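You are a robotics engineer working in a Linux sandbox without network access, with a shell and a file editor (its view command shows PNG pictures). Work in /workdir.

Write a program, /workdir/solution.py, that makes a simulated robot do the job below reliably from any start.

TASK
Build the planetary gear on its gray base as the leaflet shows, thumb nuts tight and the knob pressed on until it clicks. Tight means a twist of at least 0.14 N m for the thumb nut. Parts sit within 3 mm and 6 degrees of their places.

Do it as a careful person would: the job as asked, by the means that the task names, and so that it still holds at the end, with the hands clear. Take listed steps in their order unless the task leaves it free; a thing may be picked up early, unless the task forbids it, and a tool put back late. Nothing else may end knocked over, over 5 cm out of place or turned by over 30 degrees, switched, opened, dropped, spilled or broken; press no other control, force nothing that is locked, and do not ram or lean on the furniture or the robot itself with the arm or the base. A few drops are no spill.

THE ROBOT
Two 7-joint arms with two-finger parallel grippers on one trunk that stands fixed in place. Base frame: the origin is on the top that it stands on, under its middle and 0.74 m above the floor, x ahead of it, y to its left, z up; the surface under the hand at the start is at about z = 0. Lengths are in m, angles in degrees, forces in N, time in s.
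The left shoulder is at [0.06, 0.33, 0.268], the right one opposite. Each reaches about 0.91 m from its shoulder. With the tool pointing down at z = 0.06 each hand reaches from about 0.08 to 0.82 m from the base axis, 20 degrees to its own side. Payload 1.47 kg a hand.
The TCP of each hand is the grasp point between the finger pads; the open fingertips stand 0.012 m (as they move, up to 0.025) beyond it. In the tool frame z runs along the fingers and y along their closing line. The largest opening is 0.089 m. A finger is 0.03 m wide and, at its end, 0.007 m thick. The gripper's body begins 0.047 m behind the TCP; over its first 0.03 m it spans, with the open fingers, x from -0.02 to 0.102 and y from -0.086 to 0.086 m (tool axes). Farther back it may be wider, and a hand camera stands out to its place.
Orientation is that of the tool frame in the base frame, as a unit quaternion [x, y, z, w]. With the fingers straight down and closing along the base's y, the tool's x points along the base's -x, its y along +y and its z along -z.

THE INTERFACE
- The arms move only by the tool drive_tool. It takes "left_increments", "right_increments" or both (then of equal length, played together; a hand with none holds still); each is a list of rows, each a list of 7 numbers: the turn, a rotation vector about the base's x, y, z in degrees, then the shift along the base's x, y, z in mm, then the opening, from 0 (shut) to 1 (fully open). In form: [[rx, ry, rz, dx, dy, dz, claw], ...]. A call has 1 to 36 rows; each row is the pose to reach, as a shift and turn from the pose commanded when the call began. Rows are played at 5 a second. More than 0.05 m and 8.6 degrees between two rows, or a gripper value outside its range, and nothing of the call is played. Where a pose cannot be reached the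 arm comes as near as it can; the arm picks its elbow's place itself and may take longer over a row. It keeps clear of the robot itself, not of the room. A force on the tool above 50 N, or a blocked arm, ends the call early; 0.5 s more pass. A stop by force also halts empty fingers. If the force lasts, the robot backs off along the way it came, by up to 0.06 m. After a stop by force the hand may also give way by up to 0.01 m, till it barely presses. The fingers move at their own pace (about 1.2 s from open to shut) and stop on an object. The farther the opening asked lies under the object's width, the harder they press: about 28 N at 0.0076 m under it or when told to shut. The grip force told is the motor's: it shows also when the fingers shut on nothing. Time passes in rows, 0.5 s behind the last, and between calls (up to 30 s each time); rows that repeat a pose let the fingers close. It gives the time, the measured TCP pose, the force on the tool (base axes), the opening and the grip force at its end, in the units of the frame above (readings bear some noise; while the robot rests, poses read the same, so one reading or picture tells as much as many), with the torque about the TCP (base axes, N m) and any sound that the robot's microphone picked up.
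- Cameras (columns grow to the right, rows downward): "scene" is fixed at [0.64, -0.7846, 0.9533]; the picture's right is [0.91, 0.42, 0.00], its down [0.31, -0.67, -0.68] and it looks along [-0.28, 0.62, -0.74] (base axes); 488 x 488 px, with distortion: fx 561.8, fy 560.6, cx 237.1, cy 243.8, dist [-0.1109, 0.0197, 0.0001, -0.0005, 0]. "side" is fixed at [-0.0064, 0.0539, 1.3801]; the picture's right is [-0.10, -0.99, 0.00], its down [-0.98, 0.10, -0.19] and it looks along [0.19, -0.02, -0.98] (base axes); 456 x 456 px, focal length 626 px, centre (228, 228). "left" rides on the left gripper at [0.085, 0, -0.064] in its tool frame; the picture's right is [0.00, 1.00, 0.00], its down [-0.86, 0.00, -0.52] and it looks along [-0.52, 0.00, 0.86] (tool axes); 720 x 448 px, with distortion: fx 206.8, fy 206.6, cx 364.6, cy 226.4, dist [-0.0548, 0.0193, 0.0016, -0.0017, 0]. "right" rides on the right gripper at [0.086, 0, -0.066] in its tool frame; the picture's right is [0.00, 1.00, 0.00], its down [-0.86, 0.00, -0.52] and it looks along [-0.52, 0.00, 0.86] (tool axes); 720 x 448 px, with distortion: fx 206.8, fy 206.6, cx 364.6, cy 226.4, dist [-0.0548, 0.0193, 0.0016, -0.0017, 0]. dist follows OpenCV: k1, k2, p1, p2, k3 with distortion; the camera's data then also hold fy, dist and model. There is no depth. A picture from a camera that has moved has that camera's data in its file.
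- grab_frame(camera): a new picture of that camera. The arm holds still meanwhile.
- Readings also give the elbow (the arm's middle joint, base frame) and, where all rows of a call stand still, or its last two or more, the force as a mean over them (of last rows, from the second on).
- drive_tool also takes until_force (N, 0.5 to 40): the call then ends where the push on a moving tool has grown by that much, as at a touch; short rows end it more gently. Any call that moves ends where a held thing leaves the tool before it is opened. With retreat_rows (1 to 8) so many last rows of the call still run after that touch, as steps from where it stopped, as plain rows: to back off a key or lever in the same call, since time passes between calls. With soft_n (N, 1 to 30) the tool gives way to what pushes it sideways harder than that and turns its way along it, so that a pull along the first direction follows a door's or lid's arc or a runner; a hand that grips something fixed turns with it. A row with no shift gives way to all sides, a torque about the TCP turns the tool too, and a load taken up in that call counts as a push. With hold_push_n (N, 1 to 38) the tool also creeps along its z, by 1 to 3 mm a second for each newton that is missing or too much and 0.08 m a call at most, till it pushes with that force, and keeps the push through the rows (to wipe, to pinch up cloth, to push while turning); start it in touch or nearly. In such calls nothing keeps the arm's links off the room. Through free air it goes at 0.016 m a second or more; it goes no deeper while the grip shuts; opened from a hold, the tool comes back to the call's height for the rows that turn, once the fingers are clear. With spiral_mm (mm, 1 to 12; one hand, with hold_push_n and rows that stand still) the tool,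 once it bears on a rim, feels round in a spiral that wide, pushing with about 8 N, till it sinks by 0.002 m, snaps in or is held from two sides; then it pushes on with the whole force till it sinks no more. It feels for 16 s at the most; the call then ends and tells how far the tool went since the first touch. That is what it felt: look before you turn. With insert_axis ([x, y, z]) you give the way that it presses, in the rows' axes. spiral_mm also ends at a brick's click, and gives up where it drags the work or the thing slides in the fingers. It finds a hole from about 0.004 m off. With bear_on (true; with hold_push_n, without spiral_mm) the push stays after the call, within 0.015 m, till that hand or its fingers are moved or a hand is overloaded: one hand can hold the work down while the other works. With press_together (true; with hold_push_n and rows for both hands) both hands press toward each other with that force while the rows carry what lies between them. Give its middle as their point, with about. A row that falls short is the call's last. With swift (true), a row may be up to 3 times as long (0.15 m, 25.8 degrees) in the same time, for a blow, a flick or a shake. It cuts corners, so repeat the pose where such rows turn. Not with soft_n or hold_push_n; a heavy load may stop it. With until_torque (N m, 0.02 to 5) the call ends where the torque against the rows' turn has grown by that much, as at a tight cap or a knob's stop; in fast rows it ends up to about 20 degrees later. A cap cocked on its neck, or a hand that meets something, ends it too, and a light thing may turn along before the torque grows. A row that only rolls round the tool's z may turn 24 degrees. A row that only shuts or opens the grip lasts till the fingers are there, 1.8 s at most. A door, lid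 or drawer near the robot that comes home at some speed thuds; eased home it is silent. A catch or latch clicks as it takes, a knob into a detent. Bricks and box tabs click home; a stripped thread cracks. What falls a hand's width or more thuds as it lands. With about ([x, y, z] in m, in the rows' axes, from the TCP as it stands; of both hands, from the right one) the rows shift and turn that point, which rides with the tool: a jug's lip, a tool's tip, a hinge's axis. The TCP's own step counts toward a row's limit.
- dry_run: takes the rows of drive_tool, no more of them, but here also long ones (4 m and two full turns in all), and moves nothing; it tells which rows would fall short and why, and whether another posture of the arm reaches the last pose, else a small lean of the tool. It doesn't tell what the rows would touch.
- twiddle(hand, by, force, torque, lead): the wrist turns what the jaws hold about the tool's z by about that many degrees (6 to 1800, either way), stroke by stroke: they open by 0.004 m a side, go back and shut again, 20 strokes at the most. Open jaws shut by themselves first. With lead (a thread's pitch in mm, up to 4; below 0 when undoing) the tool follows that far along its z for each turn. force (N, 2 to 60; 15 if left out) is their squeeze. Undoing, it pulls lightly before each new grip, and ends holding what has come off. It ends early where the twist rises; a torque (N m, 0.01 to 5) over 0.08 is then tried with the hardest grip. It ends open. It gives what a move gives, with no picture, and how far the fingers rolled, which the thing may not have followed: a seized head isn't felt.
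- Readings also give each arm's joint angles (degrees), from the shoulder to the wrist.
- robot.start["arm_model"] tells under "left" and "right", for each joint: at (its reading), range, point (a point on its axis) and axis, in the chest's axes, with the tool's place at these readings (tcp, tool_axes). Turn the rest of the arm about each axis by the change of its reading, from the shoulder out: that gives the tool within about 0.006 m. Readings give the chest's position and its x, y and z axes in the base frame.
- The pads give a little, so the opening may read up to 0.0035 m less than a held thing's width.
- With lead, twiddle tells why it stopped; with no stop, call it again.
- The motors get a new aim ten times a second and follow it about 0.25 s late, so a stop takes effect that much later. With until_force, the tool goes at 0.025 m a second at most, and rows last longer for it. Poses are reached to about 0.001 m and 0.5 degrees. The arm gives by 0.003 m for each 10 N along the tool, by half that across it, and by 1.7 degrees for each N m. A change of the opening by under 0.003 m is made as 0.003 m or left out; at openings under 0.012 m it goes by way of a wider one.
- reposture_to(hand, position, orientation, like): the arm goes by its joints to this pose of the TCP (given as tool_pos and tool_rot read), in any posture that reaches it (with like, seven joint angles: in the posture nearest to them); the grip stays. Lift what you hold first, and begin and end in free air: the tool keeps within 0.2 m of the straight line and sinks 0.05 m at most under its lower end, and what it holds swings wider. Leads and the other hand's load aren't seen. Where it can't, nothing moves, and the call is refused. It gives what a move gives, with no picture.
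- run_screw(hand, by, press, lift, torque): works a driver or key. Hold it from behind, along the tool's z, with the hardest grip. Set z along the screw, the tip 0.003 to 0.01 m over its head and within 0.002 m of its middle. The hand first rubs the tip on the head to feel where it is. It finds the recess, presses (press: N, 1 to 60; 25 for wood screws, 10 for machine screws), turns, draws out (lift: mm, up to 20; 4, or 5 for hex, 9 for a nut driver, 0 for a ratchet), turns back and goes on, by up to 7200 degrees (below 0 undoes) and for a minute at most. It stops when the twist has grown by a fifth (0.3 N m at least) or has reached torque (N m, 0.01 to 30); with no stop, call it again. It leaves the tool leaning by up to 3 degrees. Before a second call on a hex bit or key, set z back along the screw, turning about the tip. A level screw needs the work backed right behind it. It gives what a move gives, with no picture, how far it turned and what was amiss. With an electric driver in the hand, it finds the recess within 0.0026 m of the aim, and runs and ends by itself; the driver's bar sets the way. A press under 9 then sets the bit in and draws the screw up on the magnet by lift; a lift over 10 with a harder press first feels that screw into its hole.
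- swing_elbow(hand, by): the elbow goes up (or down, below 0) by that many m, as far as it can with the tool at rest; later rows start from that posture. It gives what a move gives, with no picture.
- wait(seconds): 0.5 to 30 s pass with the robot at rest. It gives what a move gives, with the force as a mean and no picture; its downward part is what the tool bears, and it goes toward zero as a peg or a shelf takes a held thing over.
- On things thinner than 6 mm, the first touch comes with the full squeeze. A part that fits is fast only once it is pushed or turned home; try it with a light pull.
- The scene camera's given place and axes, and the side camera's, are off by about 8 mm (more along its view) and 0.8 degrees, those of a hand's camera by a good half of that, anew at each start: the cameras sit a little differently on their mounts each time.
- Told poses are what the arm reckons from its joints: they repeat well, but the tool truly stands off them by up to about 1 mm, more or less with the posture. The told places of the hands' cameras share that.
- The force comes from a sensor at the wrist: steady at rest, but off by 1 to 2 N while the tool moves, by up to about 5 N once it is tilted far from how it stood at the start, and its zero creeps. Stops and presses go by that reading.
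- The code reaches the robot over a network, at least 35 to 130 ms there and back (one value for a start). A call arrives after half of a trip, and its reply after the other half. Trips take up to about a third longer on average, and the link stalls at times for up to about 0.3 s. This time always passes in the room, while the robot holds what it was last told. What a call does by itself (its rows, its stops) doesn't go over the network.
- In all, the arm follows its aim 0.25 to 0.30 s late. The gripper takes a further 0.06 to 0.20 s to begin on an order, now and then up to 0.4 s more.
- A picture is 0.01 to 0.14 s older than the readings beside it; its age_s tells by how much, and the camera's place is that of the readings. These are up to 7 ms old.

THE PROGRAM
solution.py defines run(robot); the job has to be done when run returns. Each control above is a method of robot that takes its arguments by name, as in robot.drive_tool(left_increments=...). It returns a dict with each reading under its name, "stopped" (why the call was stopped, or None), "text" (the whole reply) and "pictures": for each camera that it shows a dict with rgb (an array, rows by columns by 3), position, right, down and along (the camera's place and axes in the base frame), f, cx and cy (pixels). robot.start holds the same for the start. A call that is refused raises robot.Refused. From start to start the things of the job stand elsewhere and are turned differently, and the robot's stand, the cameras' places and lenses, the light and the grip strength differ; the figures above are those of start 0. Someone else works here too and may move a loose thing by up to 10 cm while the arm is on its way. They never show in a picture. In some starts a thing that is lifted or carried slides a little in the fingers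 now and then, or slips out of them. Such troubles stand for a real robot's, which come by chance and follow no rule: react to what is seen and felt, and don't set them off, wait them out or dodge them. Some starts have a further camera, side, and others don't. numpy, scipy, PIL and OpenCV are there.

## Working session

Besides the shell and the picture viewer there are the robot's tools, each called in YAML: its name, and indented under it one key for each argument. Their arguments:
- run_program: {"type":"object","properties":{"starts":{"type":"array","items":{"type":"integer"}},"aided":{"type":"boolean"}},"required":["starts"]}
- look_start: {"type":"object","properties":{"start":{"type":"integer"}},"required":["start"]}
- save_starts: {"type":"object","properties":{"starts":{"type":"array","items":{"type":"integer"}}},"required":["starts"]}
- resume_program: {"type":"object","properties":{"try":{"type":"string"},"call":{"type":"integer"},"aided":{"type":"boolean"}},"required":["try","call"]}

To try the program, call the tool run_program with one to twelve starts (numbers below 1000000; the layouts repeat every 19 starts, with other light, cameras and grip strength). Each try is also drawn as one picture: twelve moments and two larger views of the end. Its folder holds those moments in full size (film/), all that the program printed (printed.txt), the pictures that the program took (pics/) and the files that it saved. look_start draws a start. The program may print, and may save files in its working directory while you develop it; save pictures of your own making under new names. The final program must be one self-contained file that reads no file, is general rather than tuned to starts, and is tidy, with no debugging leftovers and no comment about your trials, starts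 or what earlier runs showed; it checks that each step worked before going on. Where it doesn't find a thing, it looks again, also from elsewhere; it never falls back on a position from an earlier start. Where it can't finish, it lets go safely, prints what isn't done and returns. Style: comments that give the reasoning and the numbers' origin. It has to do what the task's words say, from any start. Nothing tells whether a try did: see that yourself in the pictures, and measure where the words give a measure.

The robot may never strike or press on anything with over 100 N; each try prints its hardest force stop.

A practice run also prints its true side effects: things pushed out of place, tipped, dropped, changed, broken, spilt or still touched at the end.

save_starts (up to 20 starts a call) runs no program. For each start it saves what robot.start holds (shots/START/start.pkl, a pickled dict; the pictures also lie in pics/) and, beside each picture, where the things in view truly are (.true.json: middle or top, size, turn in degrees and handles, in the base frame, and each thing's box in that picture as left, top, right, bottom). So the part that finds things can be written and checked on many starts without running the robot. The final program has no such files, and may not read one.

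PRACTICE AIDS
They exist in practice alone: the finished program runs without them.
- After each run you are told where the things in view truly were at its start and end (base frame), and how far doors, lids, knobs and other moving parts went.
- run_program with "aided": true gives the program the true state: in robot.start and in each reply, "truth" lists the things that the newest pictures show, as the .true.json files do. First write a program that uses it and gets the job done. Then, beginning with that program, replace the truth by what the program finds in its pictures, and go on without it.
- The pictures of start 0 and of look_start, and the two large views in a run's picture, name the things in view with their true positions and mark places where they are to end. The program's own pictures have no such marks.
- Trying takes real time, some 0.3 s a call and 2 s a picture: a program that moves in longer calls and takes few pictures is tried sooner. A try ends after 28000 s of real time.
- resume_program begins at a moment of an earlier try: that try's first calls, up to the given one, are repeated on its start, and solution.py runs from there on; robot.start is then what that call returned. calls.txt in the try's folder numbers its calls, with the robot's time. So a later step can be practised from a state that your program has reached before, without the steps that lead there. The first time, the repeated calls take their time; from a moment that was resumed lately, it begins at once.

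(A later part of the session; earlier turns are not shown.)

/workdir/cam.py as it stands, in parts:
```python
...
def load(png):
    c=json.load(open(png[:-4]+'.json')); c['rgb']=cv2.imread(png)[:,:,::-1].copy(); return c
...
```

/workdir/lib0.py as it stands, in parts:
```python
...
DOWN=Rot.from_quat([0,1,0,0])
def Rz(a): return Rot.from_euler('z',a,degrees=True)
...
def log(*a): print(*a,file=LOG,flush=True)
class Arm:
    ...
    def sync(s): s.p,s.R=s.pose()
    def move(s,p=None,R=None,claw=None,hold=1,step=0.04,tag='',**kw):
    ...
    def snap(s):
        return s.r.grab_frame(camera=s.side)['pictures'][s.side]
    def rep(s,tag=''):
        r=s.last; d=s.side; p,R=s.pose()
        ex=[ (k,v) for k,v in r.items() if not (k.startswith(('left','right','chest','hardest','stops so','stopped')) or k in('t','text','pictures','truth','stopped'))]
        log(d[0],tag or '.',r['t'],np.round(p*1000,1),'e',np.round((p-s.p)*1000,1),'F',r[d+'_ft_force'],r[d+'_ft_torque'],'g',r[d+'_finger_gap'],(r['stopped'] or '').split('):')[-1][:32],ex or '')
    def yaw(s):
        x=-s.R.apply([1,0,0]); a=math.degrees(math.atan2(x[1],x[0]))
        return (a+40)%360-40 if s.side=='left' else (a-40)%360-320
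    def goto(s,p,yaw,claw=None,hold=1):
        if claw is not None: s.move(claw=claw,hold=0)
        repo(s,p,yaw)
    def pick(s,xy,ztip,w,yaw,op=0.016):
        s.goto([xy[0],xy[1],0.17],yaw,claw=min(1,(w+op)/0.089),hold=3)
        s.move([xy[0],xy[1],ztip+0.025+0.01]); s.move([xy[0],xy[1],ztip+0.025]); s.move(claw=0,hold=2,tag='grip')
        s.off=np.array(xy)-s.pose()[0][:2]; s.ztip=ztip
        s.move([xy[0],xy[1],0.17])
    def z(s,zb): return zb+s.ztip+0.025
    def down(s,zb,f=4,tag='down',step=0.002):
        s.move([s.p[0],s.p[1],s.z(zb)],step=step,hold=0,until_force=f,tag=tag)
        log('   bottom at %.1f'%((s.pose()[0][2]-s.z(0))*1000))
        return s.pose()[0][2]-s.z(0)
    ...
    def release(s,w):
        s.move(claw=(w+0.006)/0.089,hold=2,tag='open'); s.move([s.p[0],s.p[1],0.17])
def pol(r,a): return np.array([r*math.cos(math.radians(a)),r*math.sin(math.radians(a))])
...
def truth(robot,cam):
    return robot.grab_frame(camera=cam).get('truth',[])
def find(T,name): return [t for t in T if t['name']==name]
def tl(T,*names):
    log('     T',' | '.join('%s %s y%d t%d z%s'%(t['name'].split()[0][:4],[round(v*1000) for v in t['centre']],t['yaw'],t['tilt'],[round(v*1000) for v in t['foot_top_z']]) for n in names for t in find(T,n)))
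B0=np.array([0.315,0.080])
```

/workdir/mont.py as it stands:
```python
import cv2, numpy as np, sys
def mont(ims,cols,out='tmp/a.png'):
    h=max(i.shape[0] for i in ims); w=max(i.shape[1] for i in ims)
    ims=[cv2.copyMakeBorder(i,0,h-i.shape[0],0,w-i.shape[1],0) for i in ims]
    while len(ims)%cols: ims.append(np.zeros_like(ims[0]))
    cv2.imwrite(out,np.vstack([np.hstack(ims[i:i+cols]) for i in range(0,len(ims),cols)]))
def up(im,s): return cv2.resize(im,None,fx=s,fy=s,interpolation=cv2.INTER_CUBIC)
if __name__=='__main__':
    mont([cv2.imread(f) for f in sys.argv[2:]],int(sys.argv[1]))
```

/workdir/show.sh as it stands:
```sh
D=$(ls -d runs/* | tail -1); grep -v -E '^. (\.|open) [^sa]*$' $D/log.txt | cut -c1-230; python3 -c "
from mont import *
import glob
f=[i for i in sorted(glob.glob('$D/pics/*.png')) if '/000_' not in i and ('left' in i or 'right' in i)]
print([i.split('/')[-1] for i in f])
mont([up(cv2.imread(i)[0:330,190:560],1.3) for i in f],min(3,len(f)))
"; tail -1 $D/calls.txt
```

```bash
cd /workdir; bash show.sh;  D=$(ls -d runs/* | tail -1); grep twiddle $D/log.txt
```

```text
r grip 600.6 [ 317.5 -172.7   38.2] e [-0.2  0.1  0.2] F [0.3, 0.6, 0.0] [-0.09, 0.02, -0.01] g 0.0209  
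r over 607.8 [335.   47.6  99.6] e [0.3 0.3 0.6] F [0.2, 0.7, -0.1] [-0.12, 0.01, 0.0] g 0.0209  
r down 609.3 [335.   46.8  94.2] e [ 0.3 -0.5  8.2] F [0.0, 0.1, 0.0] [-0.11, 0.04, -0.01] g 0.0209  the force on the tool changed b 
   bottom at 56.2
r twiddle 650.0 [334.6  46.9  91.4] e [0. 0. 0.] F [0.5, 0.3, -0.2] [-0.06, 0.06, 0.0] g 0.0315  [('fingers rolled', 720.0), ('strokes', 5)]
]
left_mean force: [0.52, -0.36, -0.28]
left_ft_torque: [0.07, 0.09, 0.0]
left_finger_gap: 0.0323
left_finger_force: 0.1
left_joint angles: [6.0, -15.7, -1.4, 129.6, -0.3, 66.3, -175.2]
left_elbow: [0.0312, 0.334, 0.5641]
right_tool_pos: [0.3346, 0.0469, 0.0914]
right_tool_rot: [1.0, -0.002, 0.003, 0.002]
right_ft_force: [0.5, 0.3, -0.2]
right_mean force: [0.23, 0.35, -0.14]
right_ft_torque: [-0.06, 0.06, 0.0]
right_finger_gap: 0.0315
right_finger_force: 0.0
right_joint angles: [46.0, 11.0, 8.2, 128.0, -3.0, 41.1, 56.5]
right_elbow: [0.129, -0.248, 0.5459]
chest position: [0.0002, 0.0001, 0.2681]
chest axes: [[1.0, 0.0, 0.0], [0.0, 1.0, 0.0], [0.0, 0.0, 1.0]]
fingers rolled: 720.0
strokes: 5
r twiddle 699.5 [333.8  46.9  88.9] e [0. 0. 0.] F [0.3, 0.4, 0.1] [-0.08, 0.04, 0.0] g 0.0315  [('fingers rolled', 720.0), ('strokes', 6)]

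left_mean force: [0.51, -0.36, -0.13]
left_ft_torque: [0.06, 0.06, 0.0]
left_finger_gap: 0.0323
left_finger_force: 0.0
left_joint angles: [6.0, -15.7, -1.4, 129.6, -0.3, 66.3, -175.2]
left_elbow: [0.0312, 0.334, 0.5641]
right_tool_pos: [0.3338, 0.0469, 0.0889]
right_tool_rot: [1.0, -0.007, 0.009, 0.004]
right_ft_force: [0.3, 0.4, 0.1]
right_mean force: [0.3, 0.33, -0.03]
right_ft_torque: [-0.08, 0.04, 0.0]
right_finger_gap: 0.0315
right_finger_force: 0.1
right_joint angles: [39.0, 11.5, 15.6, 128.3, -6.4, 40.7, 59.9]
right_elbow: [0.1349, -0.2509, 0.5451]
chest position: [0.0002, 0.0001, 0.2681]
chest axes: [[1.0, 0.0, 0.0], [0.0, 1.0, 0.0], [0.0, 0.0, 1.0]]
fingers rolled: 720.0
strokes: 6
r twiddle 749.9 [333.5  47.3  86.1] e [0. 0. 0.] F [0.3, 0.3, -0.4] [-0.07, 0.04, 0.0] g 0.0315  [('fingers rolled', 720.0), ('strokes', 6)]
left_mean force: [0.43, -0.27, 0.13]
left_ft_torque: [0.05, 0.07, -0.01]
left_finger_gap: 0.0323
left_finger_force: 0.0
left_joint angles: [6.0, -15.7, -1.4, 129.6, -0.3, 66.3, -175.2]
left_elbow: [0.0312, 0.334, 0.5641]
right_tool_pos: [0.3335, 0.0473, 0.0861]
right_tool_rot: [1.0, -0.011, 0.014, 0.008]
right_ft_force: [0.3, 0.3, -0.4]
right_mean force: [0.46, 0.26, -0.32]
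right_ft_torque: [-0.07, 0.04, 0.0]
right_finger_gap: 0.0315
right_finger_force: 0.1
right_joint angles: [37.1, 12.0, 17.7, 128.4, -8.5, 40.4, 62.3]
right_elbow: [0.138, -0.251, 0.5439]
chest position: [0.0002, 0.0001, 0.2681]
chest axes: [[1.0, 0.0, 0.0], [0.0, 1.0, 0.0], [0.0, 0.0, 1.0]]
fingers rolled: 720.0
strokes: 6
r twiddle 762.7 [333.3  47.5  86. ] e [0. 0. 0.] F [0.4, 0.4, -1.0] [-0.08, 0.06, -0.01] g 0.0315 the twist at the wrist rose to t [('fingers rolled', 17.0), ('strokes', 2)]
 -0.01]
left_finger_gap: 0.0323
left_finger_force: 0.1
left_joint angles: [6.0, -15.7, -1.4, 129.6, -0.3, 66.3, -175.2]
left_elbow: [0.0312, 0.334, 0.5641]
right_tool_pos: [0.3333, 0.0475, 0.086]
right_tool_rot: [0.984, -0.178, 0.016, 0.007]
right_ft_force: [0.4, 0.4, -1.0]
right_mean force: [0.39, 0.32, -0.86]
right_ft_torque: [-0.08, 0.06, -0.01]
right_finger_gap: 0.0315
right_finger_force: 0.1
right_joint angles: [39.3, 12.0, 15.6, 128.2, -8.0, 40.5, 81.2]
right_elbow: [0.1359, -0.2491, 0.5438]
chest position: [0.0002, 0.0001, 0.2681]
chest axes: [[1.0, 0.0, 0.0], [0.0, 1.0, 0.0], [0.0, 0.0, 1.0]]
fingers rolled: 17.0
strokes: 2
stopped: the twist at the wrist rose to the torque asked for
['422_right.png', '427_right.png', '429_right.png', '432_right.png', '435_right.png', '438_right.png', '440_right.png', '442_right.png']
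387 764.2 s grab_frame
r twiddle 650.0 [334.6  46.9  91.4] e [0. 0. 0.] F [0.5, 0.3, -0.2] [-0.06, 0.06, 0.0] g 0.0315  [('fingers rolled', 720.0), ('strokes', 5)]
r twiddle 699.5 [333.8  46.9  88.9] e [0. 0. 0.] F [0.3, 0.4, 0.1] [-0.08, 0.04, 0.0] g 0.0315  [('fingers rolled', 720.0), ('strokes', 6)]
r twiddle 749.9 [333.5  47.3  86.1] e [0. 0. 0.] F [0.3, 0.3, -0.4] [-0.07, 0.04, 0.0] g 0.0315  [('fingers rolled', 720.0), ('strokes', 6)]
r twiddle 762.7 [333.3  47.5  86. ] e [0. 0. 0.] F [0.4, 0.4, -1.0] [-0.08, 0.06, -0.01] g 0.0315 the twist at the wrist rose to t [('fingers rolled', 17.0), ('strokes', 2)]
```

View /workdir/tmp/a.png

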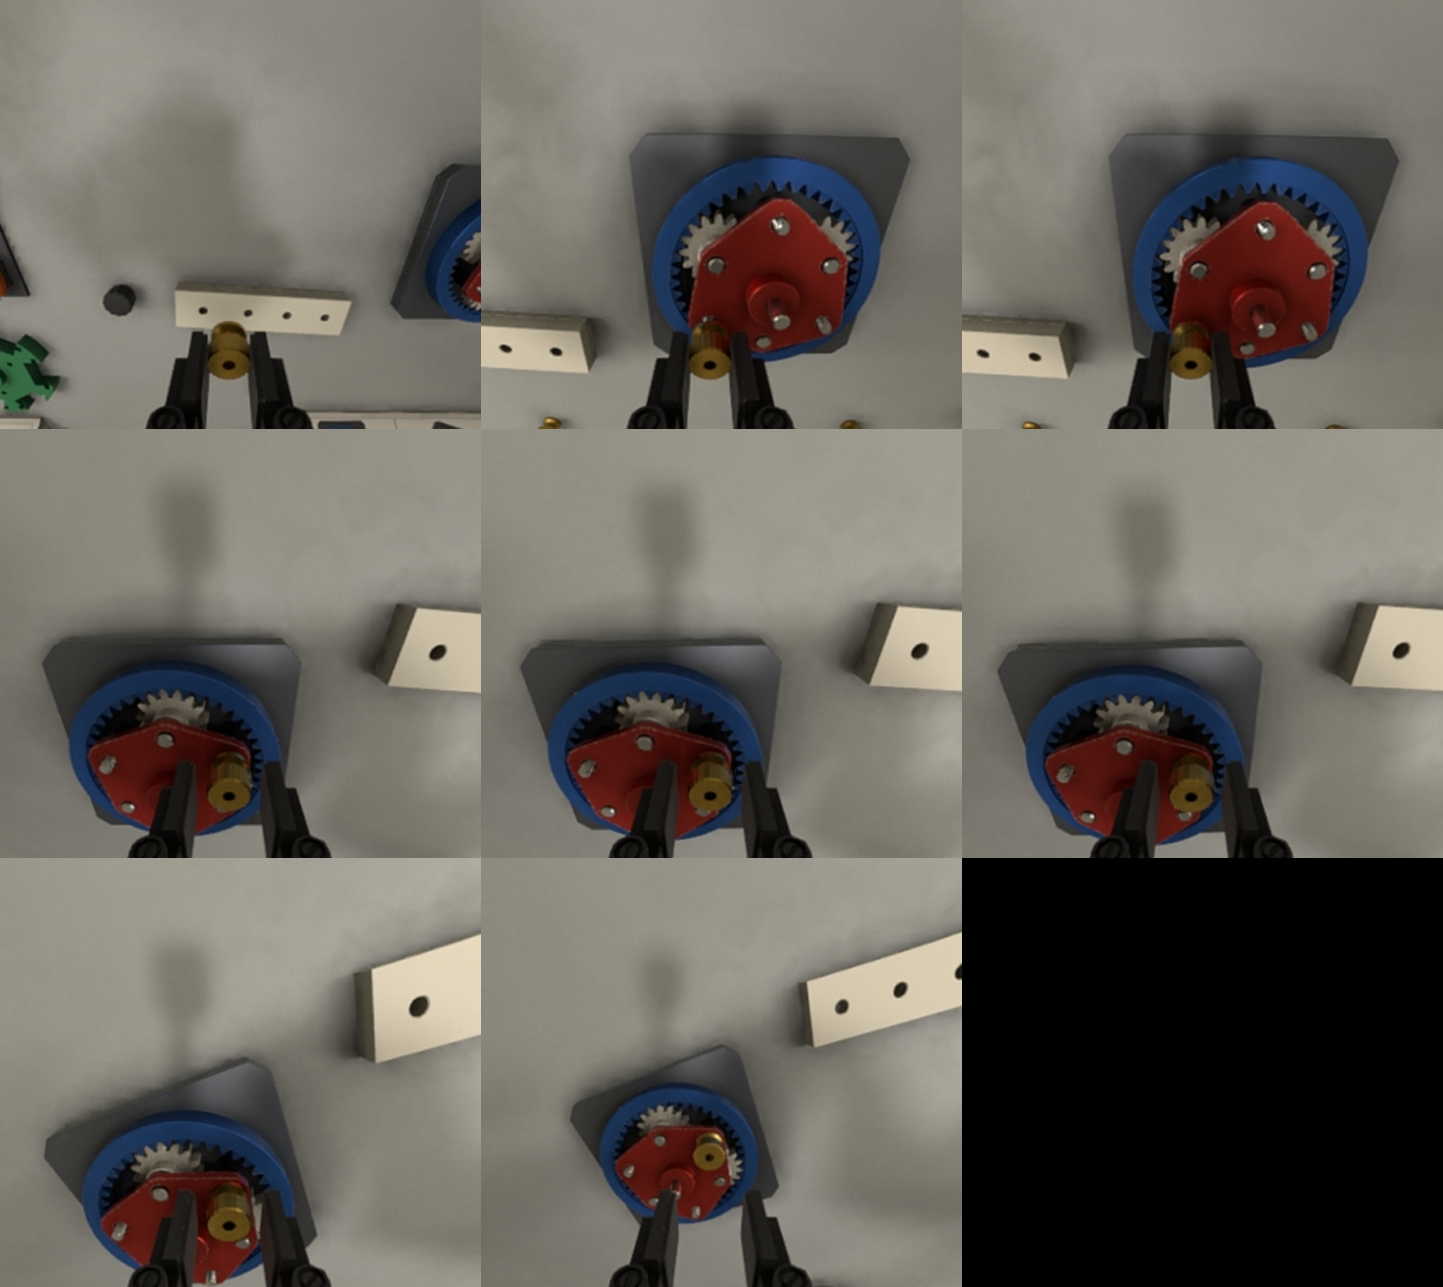

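```bash
cd /workdir; cp lib0.py solution.py; cat >> solution.py <<'E'
def run(robot):
    R=Arm(robot,'right'); R.claw=0.35
    o=BR-B0
    xy=BR+pol(0.038,300)
    R.goto([*xy,0.15],0); R.move([*xy,0.089]); R.move(claw=0,hold=2,tag='grip')
    for a in (2,4,6,8,10,12,8,4,0,-4,-8,-12,-16,-20,-24,-16,-8,0,4,8,12):
        R.move(R=Rz(-a)*DOWN,tag='turn%d'%a); t=find(truth(robot,'right'),'thumb nut'); log('    ',round(R.yaw(),1),[q['yaw'] for q in t])
        if abs(R.last['right_ft_torque'][2])>0.4: break
    R.release(0.022)
    for p,a in (((0.510,-0.122),60),((0.513,0.203),180)):
        R.pick(np.array(p)+o,0.014,0.020,0)
        xy=BR+pol(0.038,a)
        R.goto([*xy,0.17],0); R.move([*xy,R.z(0.070)]); R.move([*xy,R.z(0.061)],tag='over')
        R.down(0.048,f=3)
        for k in range(3):
            R.last=robot.twiddle(hand='right',by=1800,lead=1,torque=0.2,force=15); R.sync(); R.rep('twiddle'); log(R.last['right_tool_rot'])
            if R.last['stopped']: break
        R.claw=R.last['right_finger_gap']/0.089
        R.move([*xy,0.15])
    R.pick(np.array([0.371,-0.283])+o,0.013,0.030,0); R.snap()
    R.goto([*BR,0.17],0); R.move([*BR,R.z(0.080)],tag='over'); R.snap()
    R.down(0.055,f=4); R.snap(); tl(truth(robot,'right'),'hand knob','thumb nut')
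E
```

```text
(no output)
```

resume_program:
  try: "019_start0"
  call: 387
  aided: true

```text
start 0: the program crashed; ended at 975 s after 68 calls; force stops 0; side effects: jg nut0 is still touched; picture: runs/020_start0/film.png
truly, at the start (base frame, m): ball bearing middle [0.327, -0.037, 0.006], turned -159.0 degrees; planet pin middle [0.391, -0.07, 0.029], turned -95.0 degrees; flanged bushing middle [0.247, -0.046, 0.01], turned -73.0 degrees; planet gear middle [0.144, -0.233, 0.01], turned -151.0 degrees; tall spacer middle [0.325, -0.09, 0.013], turned -128.0 degrees; planet pin middle [0.387, -0.11, 0.029], turned -95.0 degrees; flanged bushing middle [0.241, -0.26, 0.01], turned -6.0 degrees; planet gear middle [0.46, 0.027, 0.01], turned -9.0 degrees; tall spacer middle [0.524, -0.059, 0.013], turned 57.0 degrees; planet pin middle [0.384, -0.15, 0.029], turned -95.0 degrees; flanged bushing middle [0.477, -0.206, 0.01], turned 61.0 degrees; planet gear middle [0.232, -0.109, 0.01], turned -101.0 degrees; tall spacer middle [0.138, -0.043, 0.013], turned 138.0 degrees; sun gear middle [0.169, 0.007, 0.032], turned 80.0 degrees; ring gear middle [0.247, 0.267, 0.009], turned -85.0 degrees; carrier plate middle [0.434, 0.373, 0.009], turned -30.0 degrees
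truly, at the end (base frame, m): planet pin middle [0.349, 0.08, 0.029], turned -87.0 degrees; planet gear middle [0.298, 0.052, 0.032], turned 80.0 degrees; tall spacer middle [0.334, 0.114, 0.031], turned -122.0 degrees; planet pin middle [0.298, 0.109, 0.029], turned -92.0 degrees; planet gear middle [0.348, 0.08, 0.032], turned -112.0 degrees; planet pin middle [0.298, 0.051, 0.029], turned -90.0 degrees; planet gear middle [0.299, 0.11, 0.032], turned 104.0 degrees; tall spacer middle [0.334, 0.047, 0.031], turned 164.0 degrees; sun gear middle [0.315, 0.08, 0.044], turned 78.0 degrees; ring gear middle [0.315, 0.08, 0.027], turned -118.0 degrees; carrier plate middle [0.312, 0.08, 0.052], turned -90.0 degrees; thumb nut middle [0.512, 0.204, 0.143], turned 171.0 degrees; thumb nut middle [0.334, 0.113, 0.061], turned 7.0 degrees; thumb nut middle [0.334, 0.047, 0.061], turned 28.0 degrees; hand knob middle [0.371, -0.283, 0.011], turned 173.0 degrees; leaflet middle [0.666, 0.108, 0.133], turned -92.0 degrees
Traceback (most recent call last):
  File "solution.py", line 99, in run
    R.goto([*xy,0.17],0); R.move([*xy,R.z(0.070)]); R.move([*xy,R.z(0.061)],tag='over')
    ~~~~~~^^^^^^^^^^^^^^
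  File "solution.py", line 40, in goto
    repo(s,p,yaw)
    ~~~~^^^^^^^^^
  File "solution.py", line 78, in repo
    A.last=A.r.reposture_to(hand=A.side,position=[float(x) for x in p],orientation=[float(x) for x in R.as_quat()],like=q)
           ~~~~~~~~~~~~~~~~^^^^^^^^^^^^^^^^^^^^^^^^^^^^^^^^^^^^^^^^^^^^^^^^^^^^^^^^^^^^^^^^^^^^^^^^^^^^^^^^^^^^^^^^^^^^^^^
Refused: it found no way there; nothing moved
```

```bash
cd /workdir; D=$(ls -d runs/* | tail -1); grep -v -E '^. (\.|open) [^sa]*$' $D/log.txt | cut -c1-200; tail -1 $D/calls.txt
```

```text
r grip 772.1 [334.9  47.   89.4] e [ 0.2 -0.3  0.4] F [-0.1, -1.4, -0.2] [-0.06, 0.01, -0.03] g 0.0209  
r turn2 773.2 [334.9  47.   89.4] e [ 0.2 -0.3  0.4] F [0.5, -3.3, 0.7] [-0.01, 0.03, 0.25] g 0.0209  
     -2.0 [172.0, 18.0, 35.0]
r turn4 774.4 [334.9  47.   89.4] e [ 0.2 -0.3  0.4] F [0.8, -2.7, 0.0] [-0.04, 0.03, 0.21] g 0.0209  
     -4.0 [172.0, 18.0, 32.0]
r turn6 775.7 [334.9  47.   89.4] e [ 0.2 -0.3  0.4] F [0.8, -3.0, 0.2] [-0.04, 0.04, 0.2] g 0.0209  
     -6.0 [172.0, 18.0, 31.0]
r turn8 776.9 [335.1  46.9  89.4] e [ 0.4 -0.4  0.4] F [1.6, -2.3, 0.1] [-0.22, 0.08, 0.24] g 0.0209  
     -8.0 [172.0, 18.0, 30.0]
r turn10 778.1 [335.2  46.9  89.4] e [ 0.5 -0.4  0.4] F [1.5, -2.6, -0.1] [-0.07, 0.05, 0.23] g 0.0209  
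     -10.0 [172.0, 18.0, 29.0]
r turn12 779.3 [335.2  46.8  89.4] e [ 0.5 -0.5  0.4] F [1.4, -2.5, 0.1] [-0.18, 0.03, 0.23] g 0.0209  
     -12.0 [172.0, 18.0, 28.0]
r turn8 780.5 [334.7  46.9  89.4] e [ 0.  -0.4  0.4] F [-0.1, -2.9, 0.7] [-0.08, 0.05, -0.16] g 0.0209  
     -8.0 [172.0, 18.0, 28.0]
r turn4 781.6 [334.3  47.   89.2] e [-0.4 -0.3  0.2] F [-1.5, -2.4, 0.8] [-0.1, 0.04, -0.25] g 0.0205  
     -4.0 [172.0, 18.0, 29.0]
r turn0 782.8 [334.5  46.9  89.2] e [-0.2 -0.4  0.2] F [-0.9, -3.2, 1.2] [0.02, 0.1, -0.21] g 0.0209  
     0.0 [172.0, 18.0, 31.0]
r turn-4 784.0 [334.5  46.9  89.2] e [-0.2 -0.4  0.2] F [-1.8, -2.7, 0.5] [0.04, 0.05, -0.16] g 0.0209  
     4.0 [172.0, 18.0, 35.0]
r turn-8 785.2 [334.4  46.9  89.2] e [-0.3 -0.4  0.2] F [-1.8, -2.6, 1.0] [-0.03, 0.11, -0.14] g 0.0209  
     8.0 [172.0, 18.0, 39.0]
r turn-12 786.4 [334.4  46.9  89.2] e [-0.3 -0.4  0.2] F [-1.2, -2.6, 0.7] [-0.1, 0.03, -0.06] g 0.0209  
     12.0 [172.0, 18.0, 43.0]
r turn-16 787.6 [334.4  46.9  89.2] e [-0.3 -0.4  0.2] F [-1.9, -2.8, 0.7] [-0.01, 0.0, -0.05] g 0.0209  
     16.0 [172.0, 18.0, 48.0]
r turn-20 788.8 [334.5  46.9  89.2] e [-0.2 -0.4  0.2] F [-2.2, -2.1, 0.6] [-0.09, 0.03, -0.02] g 0.0209  
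     20.0 [172.0, 18.0, 52.0]
r turn-24 790.0 [334.5  47.   89.2] e [-0.2 -0.3  0.2] F [-1.8, -3.0, 1.0] [-0.02, 0.03, -0.04] g 0.0209  
     24.0 [172.0, 18.0, 55.0]
r turn-16 791.3 [334.5  47.   89.2] e [-0.2 -0.3  0.2] F [-1.7, -2.4, 0.5] [-0.07, 0.07, 0.06] g 0.0209  
     16.0 [172.0, 18.0, 48.0]
r turn-8 792.5 [334.5  47.   89.2] e [-0.2 -0.3  0.2] F [-1.4, -3.0, 0.5] [-0.09, 0.0, 0.11] g 0.0209  
     8.0 [172.0, 18.0, 40.0]
r turn0 793.9 [334.8  46.9  89.2] e [ 0.1 -0.4  0.2] F [0.7, -3.1, 0.6] [-0.07, 0.02, 0.17] g 0.0205  
     0.0 [172.0, 18.0, 34.0]
r turn4 795.1 [335.   46.8  88.8] e [ 0.3 -0.5 -0.2] F [0.4, -2.9, 0.2] [-0.11, -0.02, 0.21] g 0.0209  
     -4.0 [172.0, 18.0, 32.0]
r turn8 796.3 [335.4  46.6  88.9] e [ 0.7 -0.7 -0.1] F [0.8, -3.3, 0.8] [-0.18, 0.04, 0.22] g 0.0209  
     -8.0 [172.0, 18.0, 30.0]
r turn12 797.5 [335.4  46.6  88.9] e [ 0.7 -0.7 -0.1] F [1.0, -3.5, 0.0] [-0.06, 0.03, 0.23] g 0.0209  
     -12.0 [172.0, 18.0, 28.0]
r grip 808.4 [ 510.2 -121.4   39.4] e [-0.5  0.4  0.4] F [0.4, 0.4, 0.3] [-0.06, 0.03, 0.0] g 0.0209  
r over 813.9 [335.3 113.5  99.8] e [ 0.6  0.4 -0.2] F [0.3, -0.1, -0.4] [0.0, 0.05, 0.0] g 0.0209  
r down 815.4 [335.2 112.8  95.7] e [ 0.5 -0.3  8.7] F [0.1, -0.3, 0.0] [-0.03, 0.04, -0.02] g 0.0209  the force on the tool changed b 
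   bottom at 56.7
r twiddle 879.2 [334.5 112.6  94. ] e [0. 0. 0.] F [0.4, 0.2, -0.4] [-0.06, 0.04, 0.0] g 0.0315  [('fingers rolled', 1210.0), ('strokes', 7)]
[-0.417, 0.909, 0.0, -0.003]
r twiddle 939.5 [334.3 112.2  91.3] e [0. 0. 0.] F [0.2, 0.0, -0.3] [-0.02, 0.01, 0.01] g 0.0315  [('fingers rolled', 900.0), ('strokes', 6)]
[-0.413, 0.911, 0.005, -0.005]
r twiddle 962.0 [335.1 112.7  90.9] e [0. 0. 0.] F [-0.2, 0.0, -0.5] [-0.03, -0.04, 0.01] g 0.0315 the twist at the wrist rose to t [('fingers rolled', 40.0), ('strokes', 2)]
[0.929, 0.37, -0.002, -0.005]
r grip 972.7 [514.4 203.3  38.7] e [ 0.7  0.1 -0.3] F [0.5, 0.4, 0.1] [-0.05, 0.04, 0.0] g 0.0209  
454 974.3 s drive_tool
```

```bash
cd /workdir; cp lib0.py solution.py; cat >> solution.py <<'E'
def run(robot):
    R=Arm(robot,'right'); R.claw=0; R.ztip=0.014; L=Arm(robot,'left'); L.claw=0.36
    o=BR-B0
    L.move([0.45,0.42,0.3])
    for p,a in (((0.513,0.203),180),):
        xy=BR+pol(0.038,a)
        R.goto([*xy,0.17],0); R.move([*xy,R.z(0.070)]); R.move([*xy,R.z(0.061)],tag='over')
        R.down(0.048,f=3)
        for k in range(4):
            R.last=robot.twiddle(hand='right',by=1800,lead=1,torque=0.3,force=15); R.sync(); R.rep('twiddle'); log(R.last['right_tool_rot'],R.last['stopped'])
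            if R.last['stopped']: break
        R.claw=R.last['right_finger_gap']/0.089
        R.move(claw=0,hold=2,tag='grip'); R0=R.R
        for a in (3,6,9,12):
            R.move(R=Rz(-a)*R0,tag='turn%d'%a); t=find(truth(robot,'right'),'thumb nut'); log('    ',round(R.yaw(),1),[q['yaw'] for q in t])
        R.release(0.022)
    R.pick(np.array([0.371,-0.283])+o,0.013,0.030,0); R.snap()
    R.goto([*BR,0.17],0); R.move([*BR,R.z(0.080)],tag='over'); R.snap()
    R.down(0.055,f=4); R.snap(); tl(truth(robot,'right'),'hand knob','thumb nut')
    for f in (8,12,16,22,30):
        R.down(0.055,f=f,step=0.001); tl(truth(robot,'right'),'hand knob','sun gear')
E
```

```text
(no output)
```

resume_program:
  try: "020_start0"
  call: 454
  aided: true

```text
start 0: the program ran to its end; ended at 1173 s after 41 calls; force stops 0; side effects: jg knob is still touched; picture: runs/021_start0/film.png
truly, at the start (base frame, m): ball bearing middle [0.327, -0.037, 0.006], turned -159.0 degrees; planet pin middle [0.391, -0.07, 0.029], turned -95.0 degrees; flanged bushing middle [0.247, -0.046, 0.01], turned -73.0 degrees; planet gear middle [0.144, -0.233, 0.01], turned -151.0 degrees; tall spacer middle [0.325, -0.09, 0.013], turned -128.0 degrees; planet pin middle [0.387, -0.11, 0.029], turned -95.0 degrees; flanged bushing middle [0.241, -0.26, 0.01], turned -6.0 degrees; planet gear middle [0.46, 0.027, 0.01], turned -9.0 degrees; tall spacer middle [0.524, -0.059, 0.013], turned 57.0 degrees; planet pin middle [0.384, -0.15, 0.029], turned -95.0 degrees; flanged bushing middle [0.477, -0.206, 0.01], turned 61.0 degrees; planet gear middle [0.232, -0.109, 0.01], turned -101.0 degrees; tall spacer middle [0.138, -0.043, 0.013], turned 138.0 degrees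; sun gear middle [0.169, 0.007, 0.032], turned 80.0 degrees; ring gear middle [0.247, 0.267, 0.009], turned -85.0 degrees; carrier plate middle [0.434, 0.373, 0.009], turned -30.0 degrees
truly, at the end (base frame, m): planet pin middle [0.348, 0.08, 0.029], turned -87.0 degrees; planet gear middle [0.298, 0.052, 0.032], turned 80.0 degrees; tall spacer middle [0.334, 0.114, 0.031], turned -122.0 degrees; planet pin middle [0.298, 0.11, 0.029], turned -92.0 degrees; planet gear middle [0.348, 0.08, 0.032], turned -112.0 degrees; tall spacer middle [0.277, 0.081, 0.031], turned 72.0 degrees; planet pin middle [0.298, 0.051, 0.029], turned -90.0 degrees; planet gear middle [0.299, 0.11, 0.032], turned 104.0 degrees; tall spacer middle [0.334, 0.048, 0.031], turned 164.0 degrees; sun gear middle [0.315, 0.081, 0.044], turned 77.0 degrees; ring gear middle [0.315, 0.08, 0.027], turned -118.0 degrees; carrier plate middle [0.312, 0.081, 0.052], turned -91.0 degrees; thumb nut middle [0.277, 0.08, 0.061], turned 151.0 degrees; thumb nut middle [0.334, 0.113, 0.061], turned 7.0 degrees; thumb nut middle [0.334, 0.047, 0.061], turned 28.0 degrees; hand knob middle [0.316, 0.081, 0.075], turned 172.0 degrees
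```

```bash
cd /workdir; D=$(ls -d runs/* | tail -1); grep -v -E '^. (\.|open) [^sa]*$' $D/log.txt | cut -c1-280; tail -14 $D/calls.txt
```

```text
r over 980.9 [277.4  80.3 100.1] e [-0.3  0.1  0.1] F [0.2, 0.2, -0.6] [-0.06, 0.02, 0.01] g 0.0209  
r down 982.5 [277.5  80.1  95.2] e [-0.2 -0.1  8.2] F [0.4, 0.0, 0.0] [-0.09, 0.09, 0.01] g 0.0209  the force on the tool changed b 
   bottom at 56.2
r twiddle 1045.6 [277.5  80.6  91.5] e [0. 0. 0.] F [0.3, 0.1, -0.1] [-0.03, 0.03, 0.0] g 0.0315  [('fingers rolled', 1180.0), ('strokes', 7)]
[-0.64, 0.768, -0.003, -0.007] None
r twiddle 1130.8 [277.4  80.1  89.3] e [0. 0. 0.] F [0.2, 0.0, -0.3] [-0.03, 0.03, 0.0] g 0.0315 the twist at the wrist rose to t [('fingers rolled', 994.0), ('strokes', 9)]
[0.695, 0.719, -0.004, 0.005] the twist at the wrist rose to the torque asked for
r grip 1132.6 [277.4  80.1  89.3] e [0. 0. 0.] F [0.0, 0.1, -0.4] [-0.1, -0.13, 0.05] g 0.0209  
r turn3 1133.7 [277.4  80.2  89.3] e [0.  0.1 0. ] F [0.2, 0.0, -0.4] [-0.06, 0.0, 0.24] g 0.0209  
     -91.1 [152.0, 7.0, 28.0]
r turn6 1134.9 [277.4  80.   89.3] e [ 0.  -0.1  0. ] F [-0.2, -0.6, 0.2] [-0.05, 0.11, 0.23] g 0.0209  
     -94.1 [152.0, 7.0, 28.0]
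r turn9 1136.0 [277.5  80.2  89.3] e [0.1 0.1 0. ] F [1.3, -2.0, 0.1] [-0.08, -0.11, 0.18] g 0.0209  
     -97.1 [152.0, 7.0, 28.0]
r turn12 1137.2 [277.5  80.3  89.3] e [0.1 0.2 0. ] F [0.9, -0.2, -0.2] [-0.07, -0.02, 0.12] g 0.0209  
     -100.1 [151.0, 7.0, 28.0]
r grip 1150.0 [ 372.1 -282.6   38.3] e [0.4 0.2 0.3] F [0.2, 0.0, 0.0] [-0.06, 0.03, 0.0] g 0.0293  
r over 1156.4 [316.   80.2 118.1] e [0.3 0.  0.1] F [-0.1, 0.0, 0.0] [-0.03, -0.02, 0.0] g 0.0293  
r down 1159.2 [316.1  80.4 103.2] e [ 0.4  0.2 10.2] F [1.0, 0.0, 0.4] [-0.06, -0.02, 0.0] g 0.0293  the force on the tool changed b 
   bottom at 65.2
     T hand [315, 81, 76] y172 t0 z[65, 88] | thum [277, 80, 61] y151 t0 z[50, 72] | thum [334, 113, 61] y7 t0 z[50, 72] | thum [334, 47, 61] y28 t0 z[50, 72]
r down 1161.5 [316.3  80.7 103.1] e [ 0.2  0.3 10.1] F [0.4, -0.5, 0.8] [-0.06, -0.01, 0.0] g 0.0293  the force on the tool changed b 
   bottom at 65.1
     T hand [315, 81, 76] y172 t0 z[65, 88] | sun [315, 81, 44] y77 t0 z[12, 76]
r down 1163.8 [316.3  80.6 103.1] e [ 0.  -0.1 10.1] F [0.7, 0.0, 0.6] [-0.08, 0.03, 0.0] g 0.0293  the force on the tool changed b 
   bottom at 65.1
     T hand [315, 81, 76] y172 t0 z[65, 88] | sun [315, 81, 44] y77 t0 z[12, 76]
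r down 1166.6 [316.5  80.7 103.1] e [ 0.2  0.1 10.1] F [0.2, 0.3, 0.7] [-0.08, -0.01, -0.01] g 0.0293  the force on the tool changed b 
   bottom at 65.1
     T hand [315, 81, 76] y172 t0 z[65, 88] | sun [315, 81, 44] y77 t0 z[12, 76]
r down 1169.6 [317.   80.7 102.1] e [0.5 0.  9.1] F [-2.5, -6.8, 17.9] [-0.31, 0.15, 0.01] g 0.0293  [('heard', 'snap')]
   bottom at 64.1
     T hand [315, 81, 75] y172 t0 z[64, 86] | sun [315, 81, 44] y77 t0 z[12, 76]
r down 1172.4 [317.5  80.8 101.6] e [0.5 0.1 8.6] F [-6.4, -13.6, 34.1] [-0.5, 0.16, 0.04] g 0.0293  
   bottom at 63.6
     T hand [316, 81, 75] y172 t1 z[64, 87] | sun [315, 81, 44] y77 t1 z[12, 76]
482 1156.5 s grab_frame
483 1159.2 s drive_tool
484 1159.4 s grab_frame
485 1159.5 s grab_frame
486 1161.5 s drive_tool
487 1161.6 s grab_frame
488 1163.8 s drive_tool
489 1163.9 s grab_frame
490 1166.6 s drive_tool
491 1166.7 s grab_frame
492 1169.6 s drive_tool
493 1169.7 s grab_frame
494 1172.4 s drive_tool
495 1172.5 s grab_frame
```

```bash
cd /workdir; cat > tmp/lay.py <<'E'
import sys; sys.path.insert(0,'.')
from cam import *; from mont import *
import glob,pickle
ims=[]
for s in range(19):
    st=pickle.load(open(f'shots/{s}/start.pkl','rb'))
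    T={}
    for f in glob.glob(f'shots/{s}/pics/*.true.json'):
        for t in json.load(open(f))['things']: T[(t['name'],tuple(t['centre']))]=t
    P=np.array([k[1] for k in T if k[0] not in('leaflet',)])
    ring=[k[1] for k in T if k[0]=='ring gear']; car=[k[1] for k in T if k[0]=='carrier plate']
    print(s,len(T),'L',np.round(st['left_tool_pos'],2),'R',np.round(st['right_tool_pos'],2),'ring',ring,'car',car,'z',min(t['foot_top_z'][0] for t in T.values()),np.round(st['chest position'],3),set(k[0] for k in T)-{'ball bearing','planet pin','flanged bushing','planet gear','tall spacer','sun gear','ring gear','carrier plate'})
    if s<12: ims.append(cv2.resize(cv2.imread(f'shots/{s}/pics/000_left.png'),None,fx=0.7,fy=0.7,interpolation=cv2.INTER_AREA))
mont(ims,3)
E
python3 tmp/lay.py
```

```text
0 16 L [0.43 0.16 0.27] R [ 0.37 -0.13  0.31] ring [(0.247, 0.267, 0.009)] car [(0.434, 0.373, 0.009)] z 0.0 [0.    0.    0.268] set()
1 16 L [0.44 0.14 0.25] R [ 0.41 -0.21  0.29] ring [(0.226, 0.355, 0.009)] car [(0.407, 0.433, 0.009)] z 0.0 [0.    0.    0.268] set()
2 16 L [0.39 0.47 0.35] R [ 0.46 -0.01  0.35] ring [(0.169, 0.506, 0.009)] car [(0.343, 0.541, 0.009)] z 0.0 [-0.     0.     0.268] set()
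3 16 L [0.42 0.2  0.3 ] R [ 0.43 -0.18  0.29] ring [(0.279, 0.449, 0.009)] car [(0.444, 0.389, 0.009)] z 0.0 [-0.    -0.     0.268] set()
4 16 L [0.42 0.18 0.29] R [ 0.35 -0.18  0.35] ring [(0.338, 0.363, 0.009)] car [(0.493, 0.381, 0.009)] z 0.0 [ 0.    -0.     0.268] set()
5 16 L [0.4  0.5  0.32] R [0.46 0.02 0.33] ring [(0.215, 0.519, 0.009)] car [(0.393, 0.472, 0.009)] z 0.0 [0.    0.    0.268] set()
6 16 L [0.43 0.18 0.24] R [ 0.36 -0.16  0.34] ring [(0.236, 0.268, 0.009)] car [(0.408, 0.311, 0.009)] z 0.0 [ 0.    -0.     0.268] set()
7 16 L [0.44 0.16 0.25] R [ 0.41 -0.22  0.29] ring [(0.238, 0.384, 0.009)] car [(0.484, 0.415, 0.009)] z 0.0 [-0.    -0.     0.268] set()
8 16 L [0.39 0.07 0.28] R [ 0.43 -0.3   0.27] ring [(0.266, 0.377, 0.009)] car [(0.463, 0.388, 0.009)] z 0.0 [0.    0.    0.268] set()
9 16 L [0.35 0.51 0.35] R [0.46 0.02 0.3 ] ring [(0.111, 0.53, 0.009)] car [(0.489, 0.628, 0.009)] z 0.0 [-0.    -0.     0.268] set()
10 16 L [0.38 0.09 0.31] R [ 0.42 -0.19  0.3 ] ring [(0.299, 0.434, 0.009)] car [(0.483, 0.469, 0.009)] z 0.0 [-0.    -0.     0.268] set()
11 16 L [0.38 0.09 0.35] R [ 0.41 -0.22  0.28] ring [(0.184, 0.464, 0.009)] car [(0.378, 0.466, 0.009)] z 0.0 [-0.    -0.     0.268] set()
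12 16 L [0.42 0.33 0.26] R [ 0.46 -0.03  0.34] ring [(0.305, 0.447, 0.009)] car [(0.468, 0.427, 0.009)] z 0.0 [-0.    -0.     0.268] set()
13 16 L [0.36 0.15 0.32] R [ 0.41 -0.21  0.31] ring [(0.271, 0.38, 0.009)] car [(0.475, 0.373, 0.009)] z 0.0 [-0.    -0.     0.268] set()
14 16 L [0.35 0.3  0.32] R [ 0.39 -0.06  0.28] ring [(0.287, 0.457, 0.009)] car [(0.454, 0.367, 0.009)] z 0.0 [0.    0.    0.268] set()
15 16 L [0.37 0.28 0.35] R [ 0.38 -0.09  0.33] ring [(0.268, 0.454, 0.009)] car [(0.444, 0.38, 0.009)] z 0.0 [0.    0.    0.268] set()
16 16 L [ 0.39 -0.06  0.34] R [ 0.36 -0.51  0.35] ring [(0.325, 0.353, 0.009)] car [(0.494, 0.359, 0.009)] z 0.0 [-0.    -0.     0.268] set()
17 16 L [0.38 0.1  0.29] R [ 0.42 -0.28  0.27] ring [(0.228, 0.331, 0.009)] car [(0.414, 0.397, 0.009)] z 0.0 [0.    0.    0.268] set()
18 16 L [0.55 0.36 0.26] R [ 0.46 -0.05  0.25] ring [(0.196, 0.426, 0.009)] car [(0.409, 0.475, 0.009)] z 0.0 [0.    0.    0.268] set()
```

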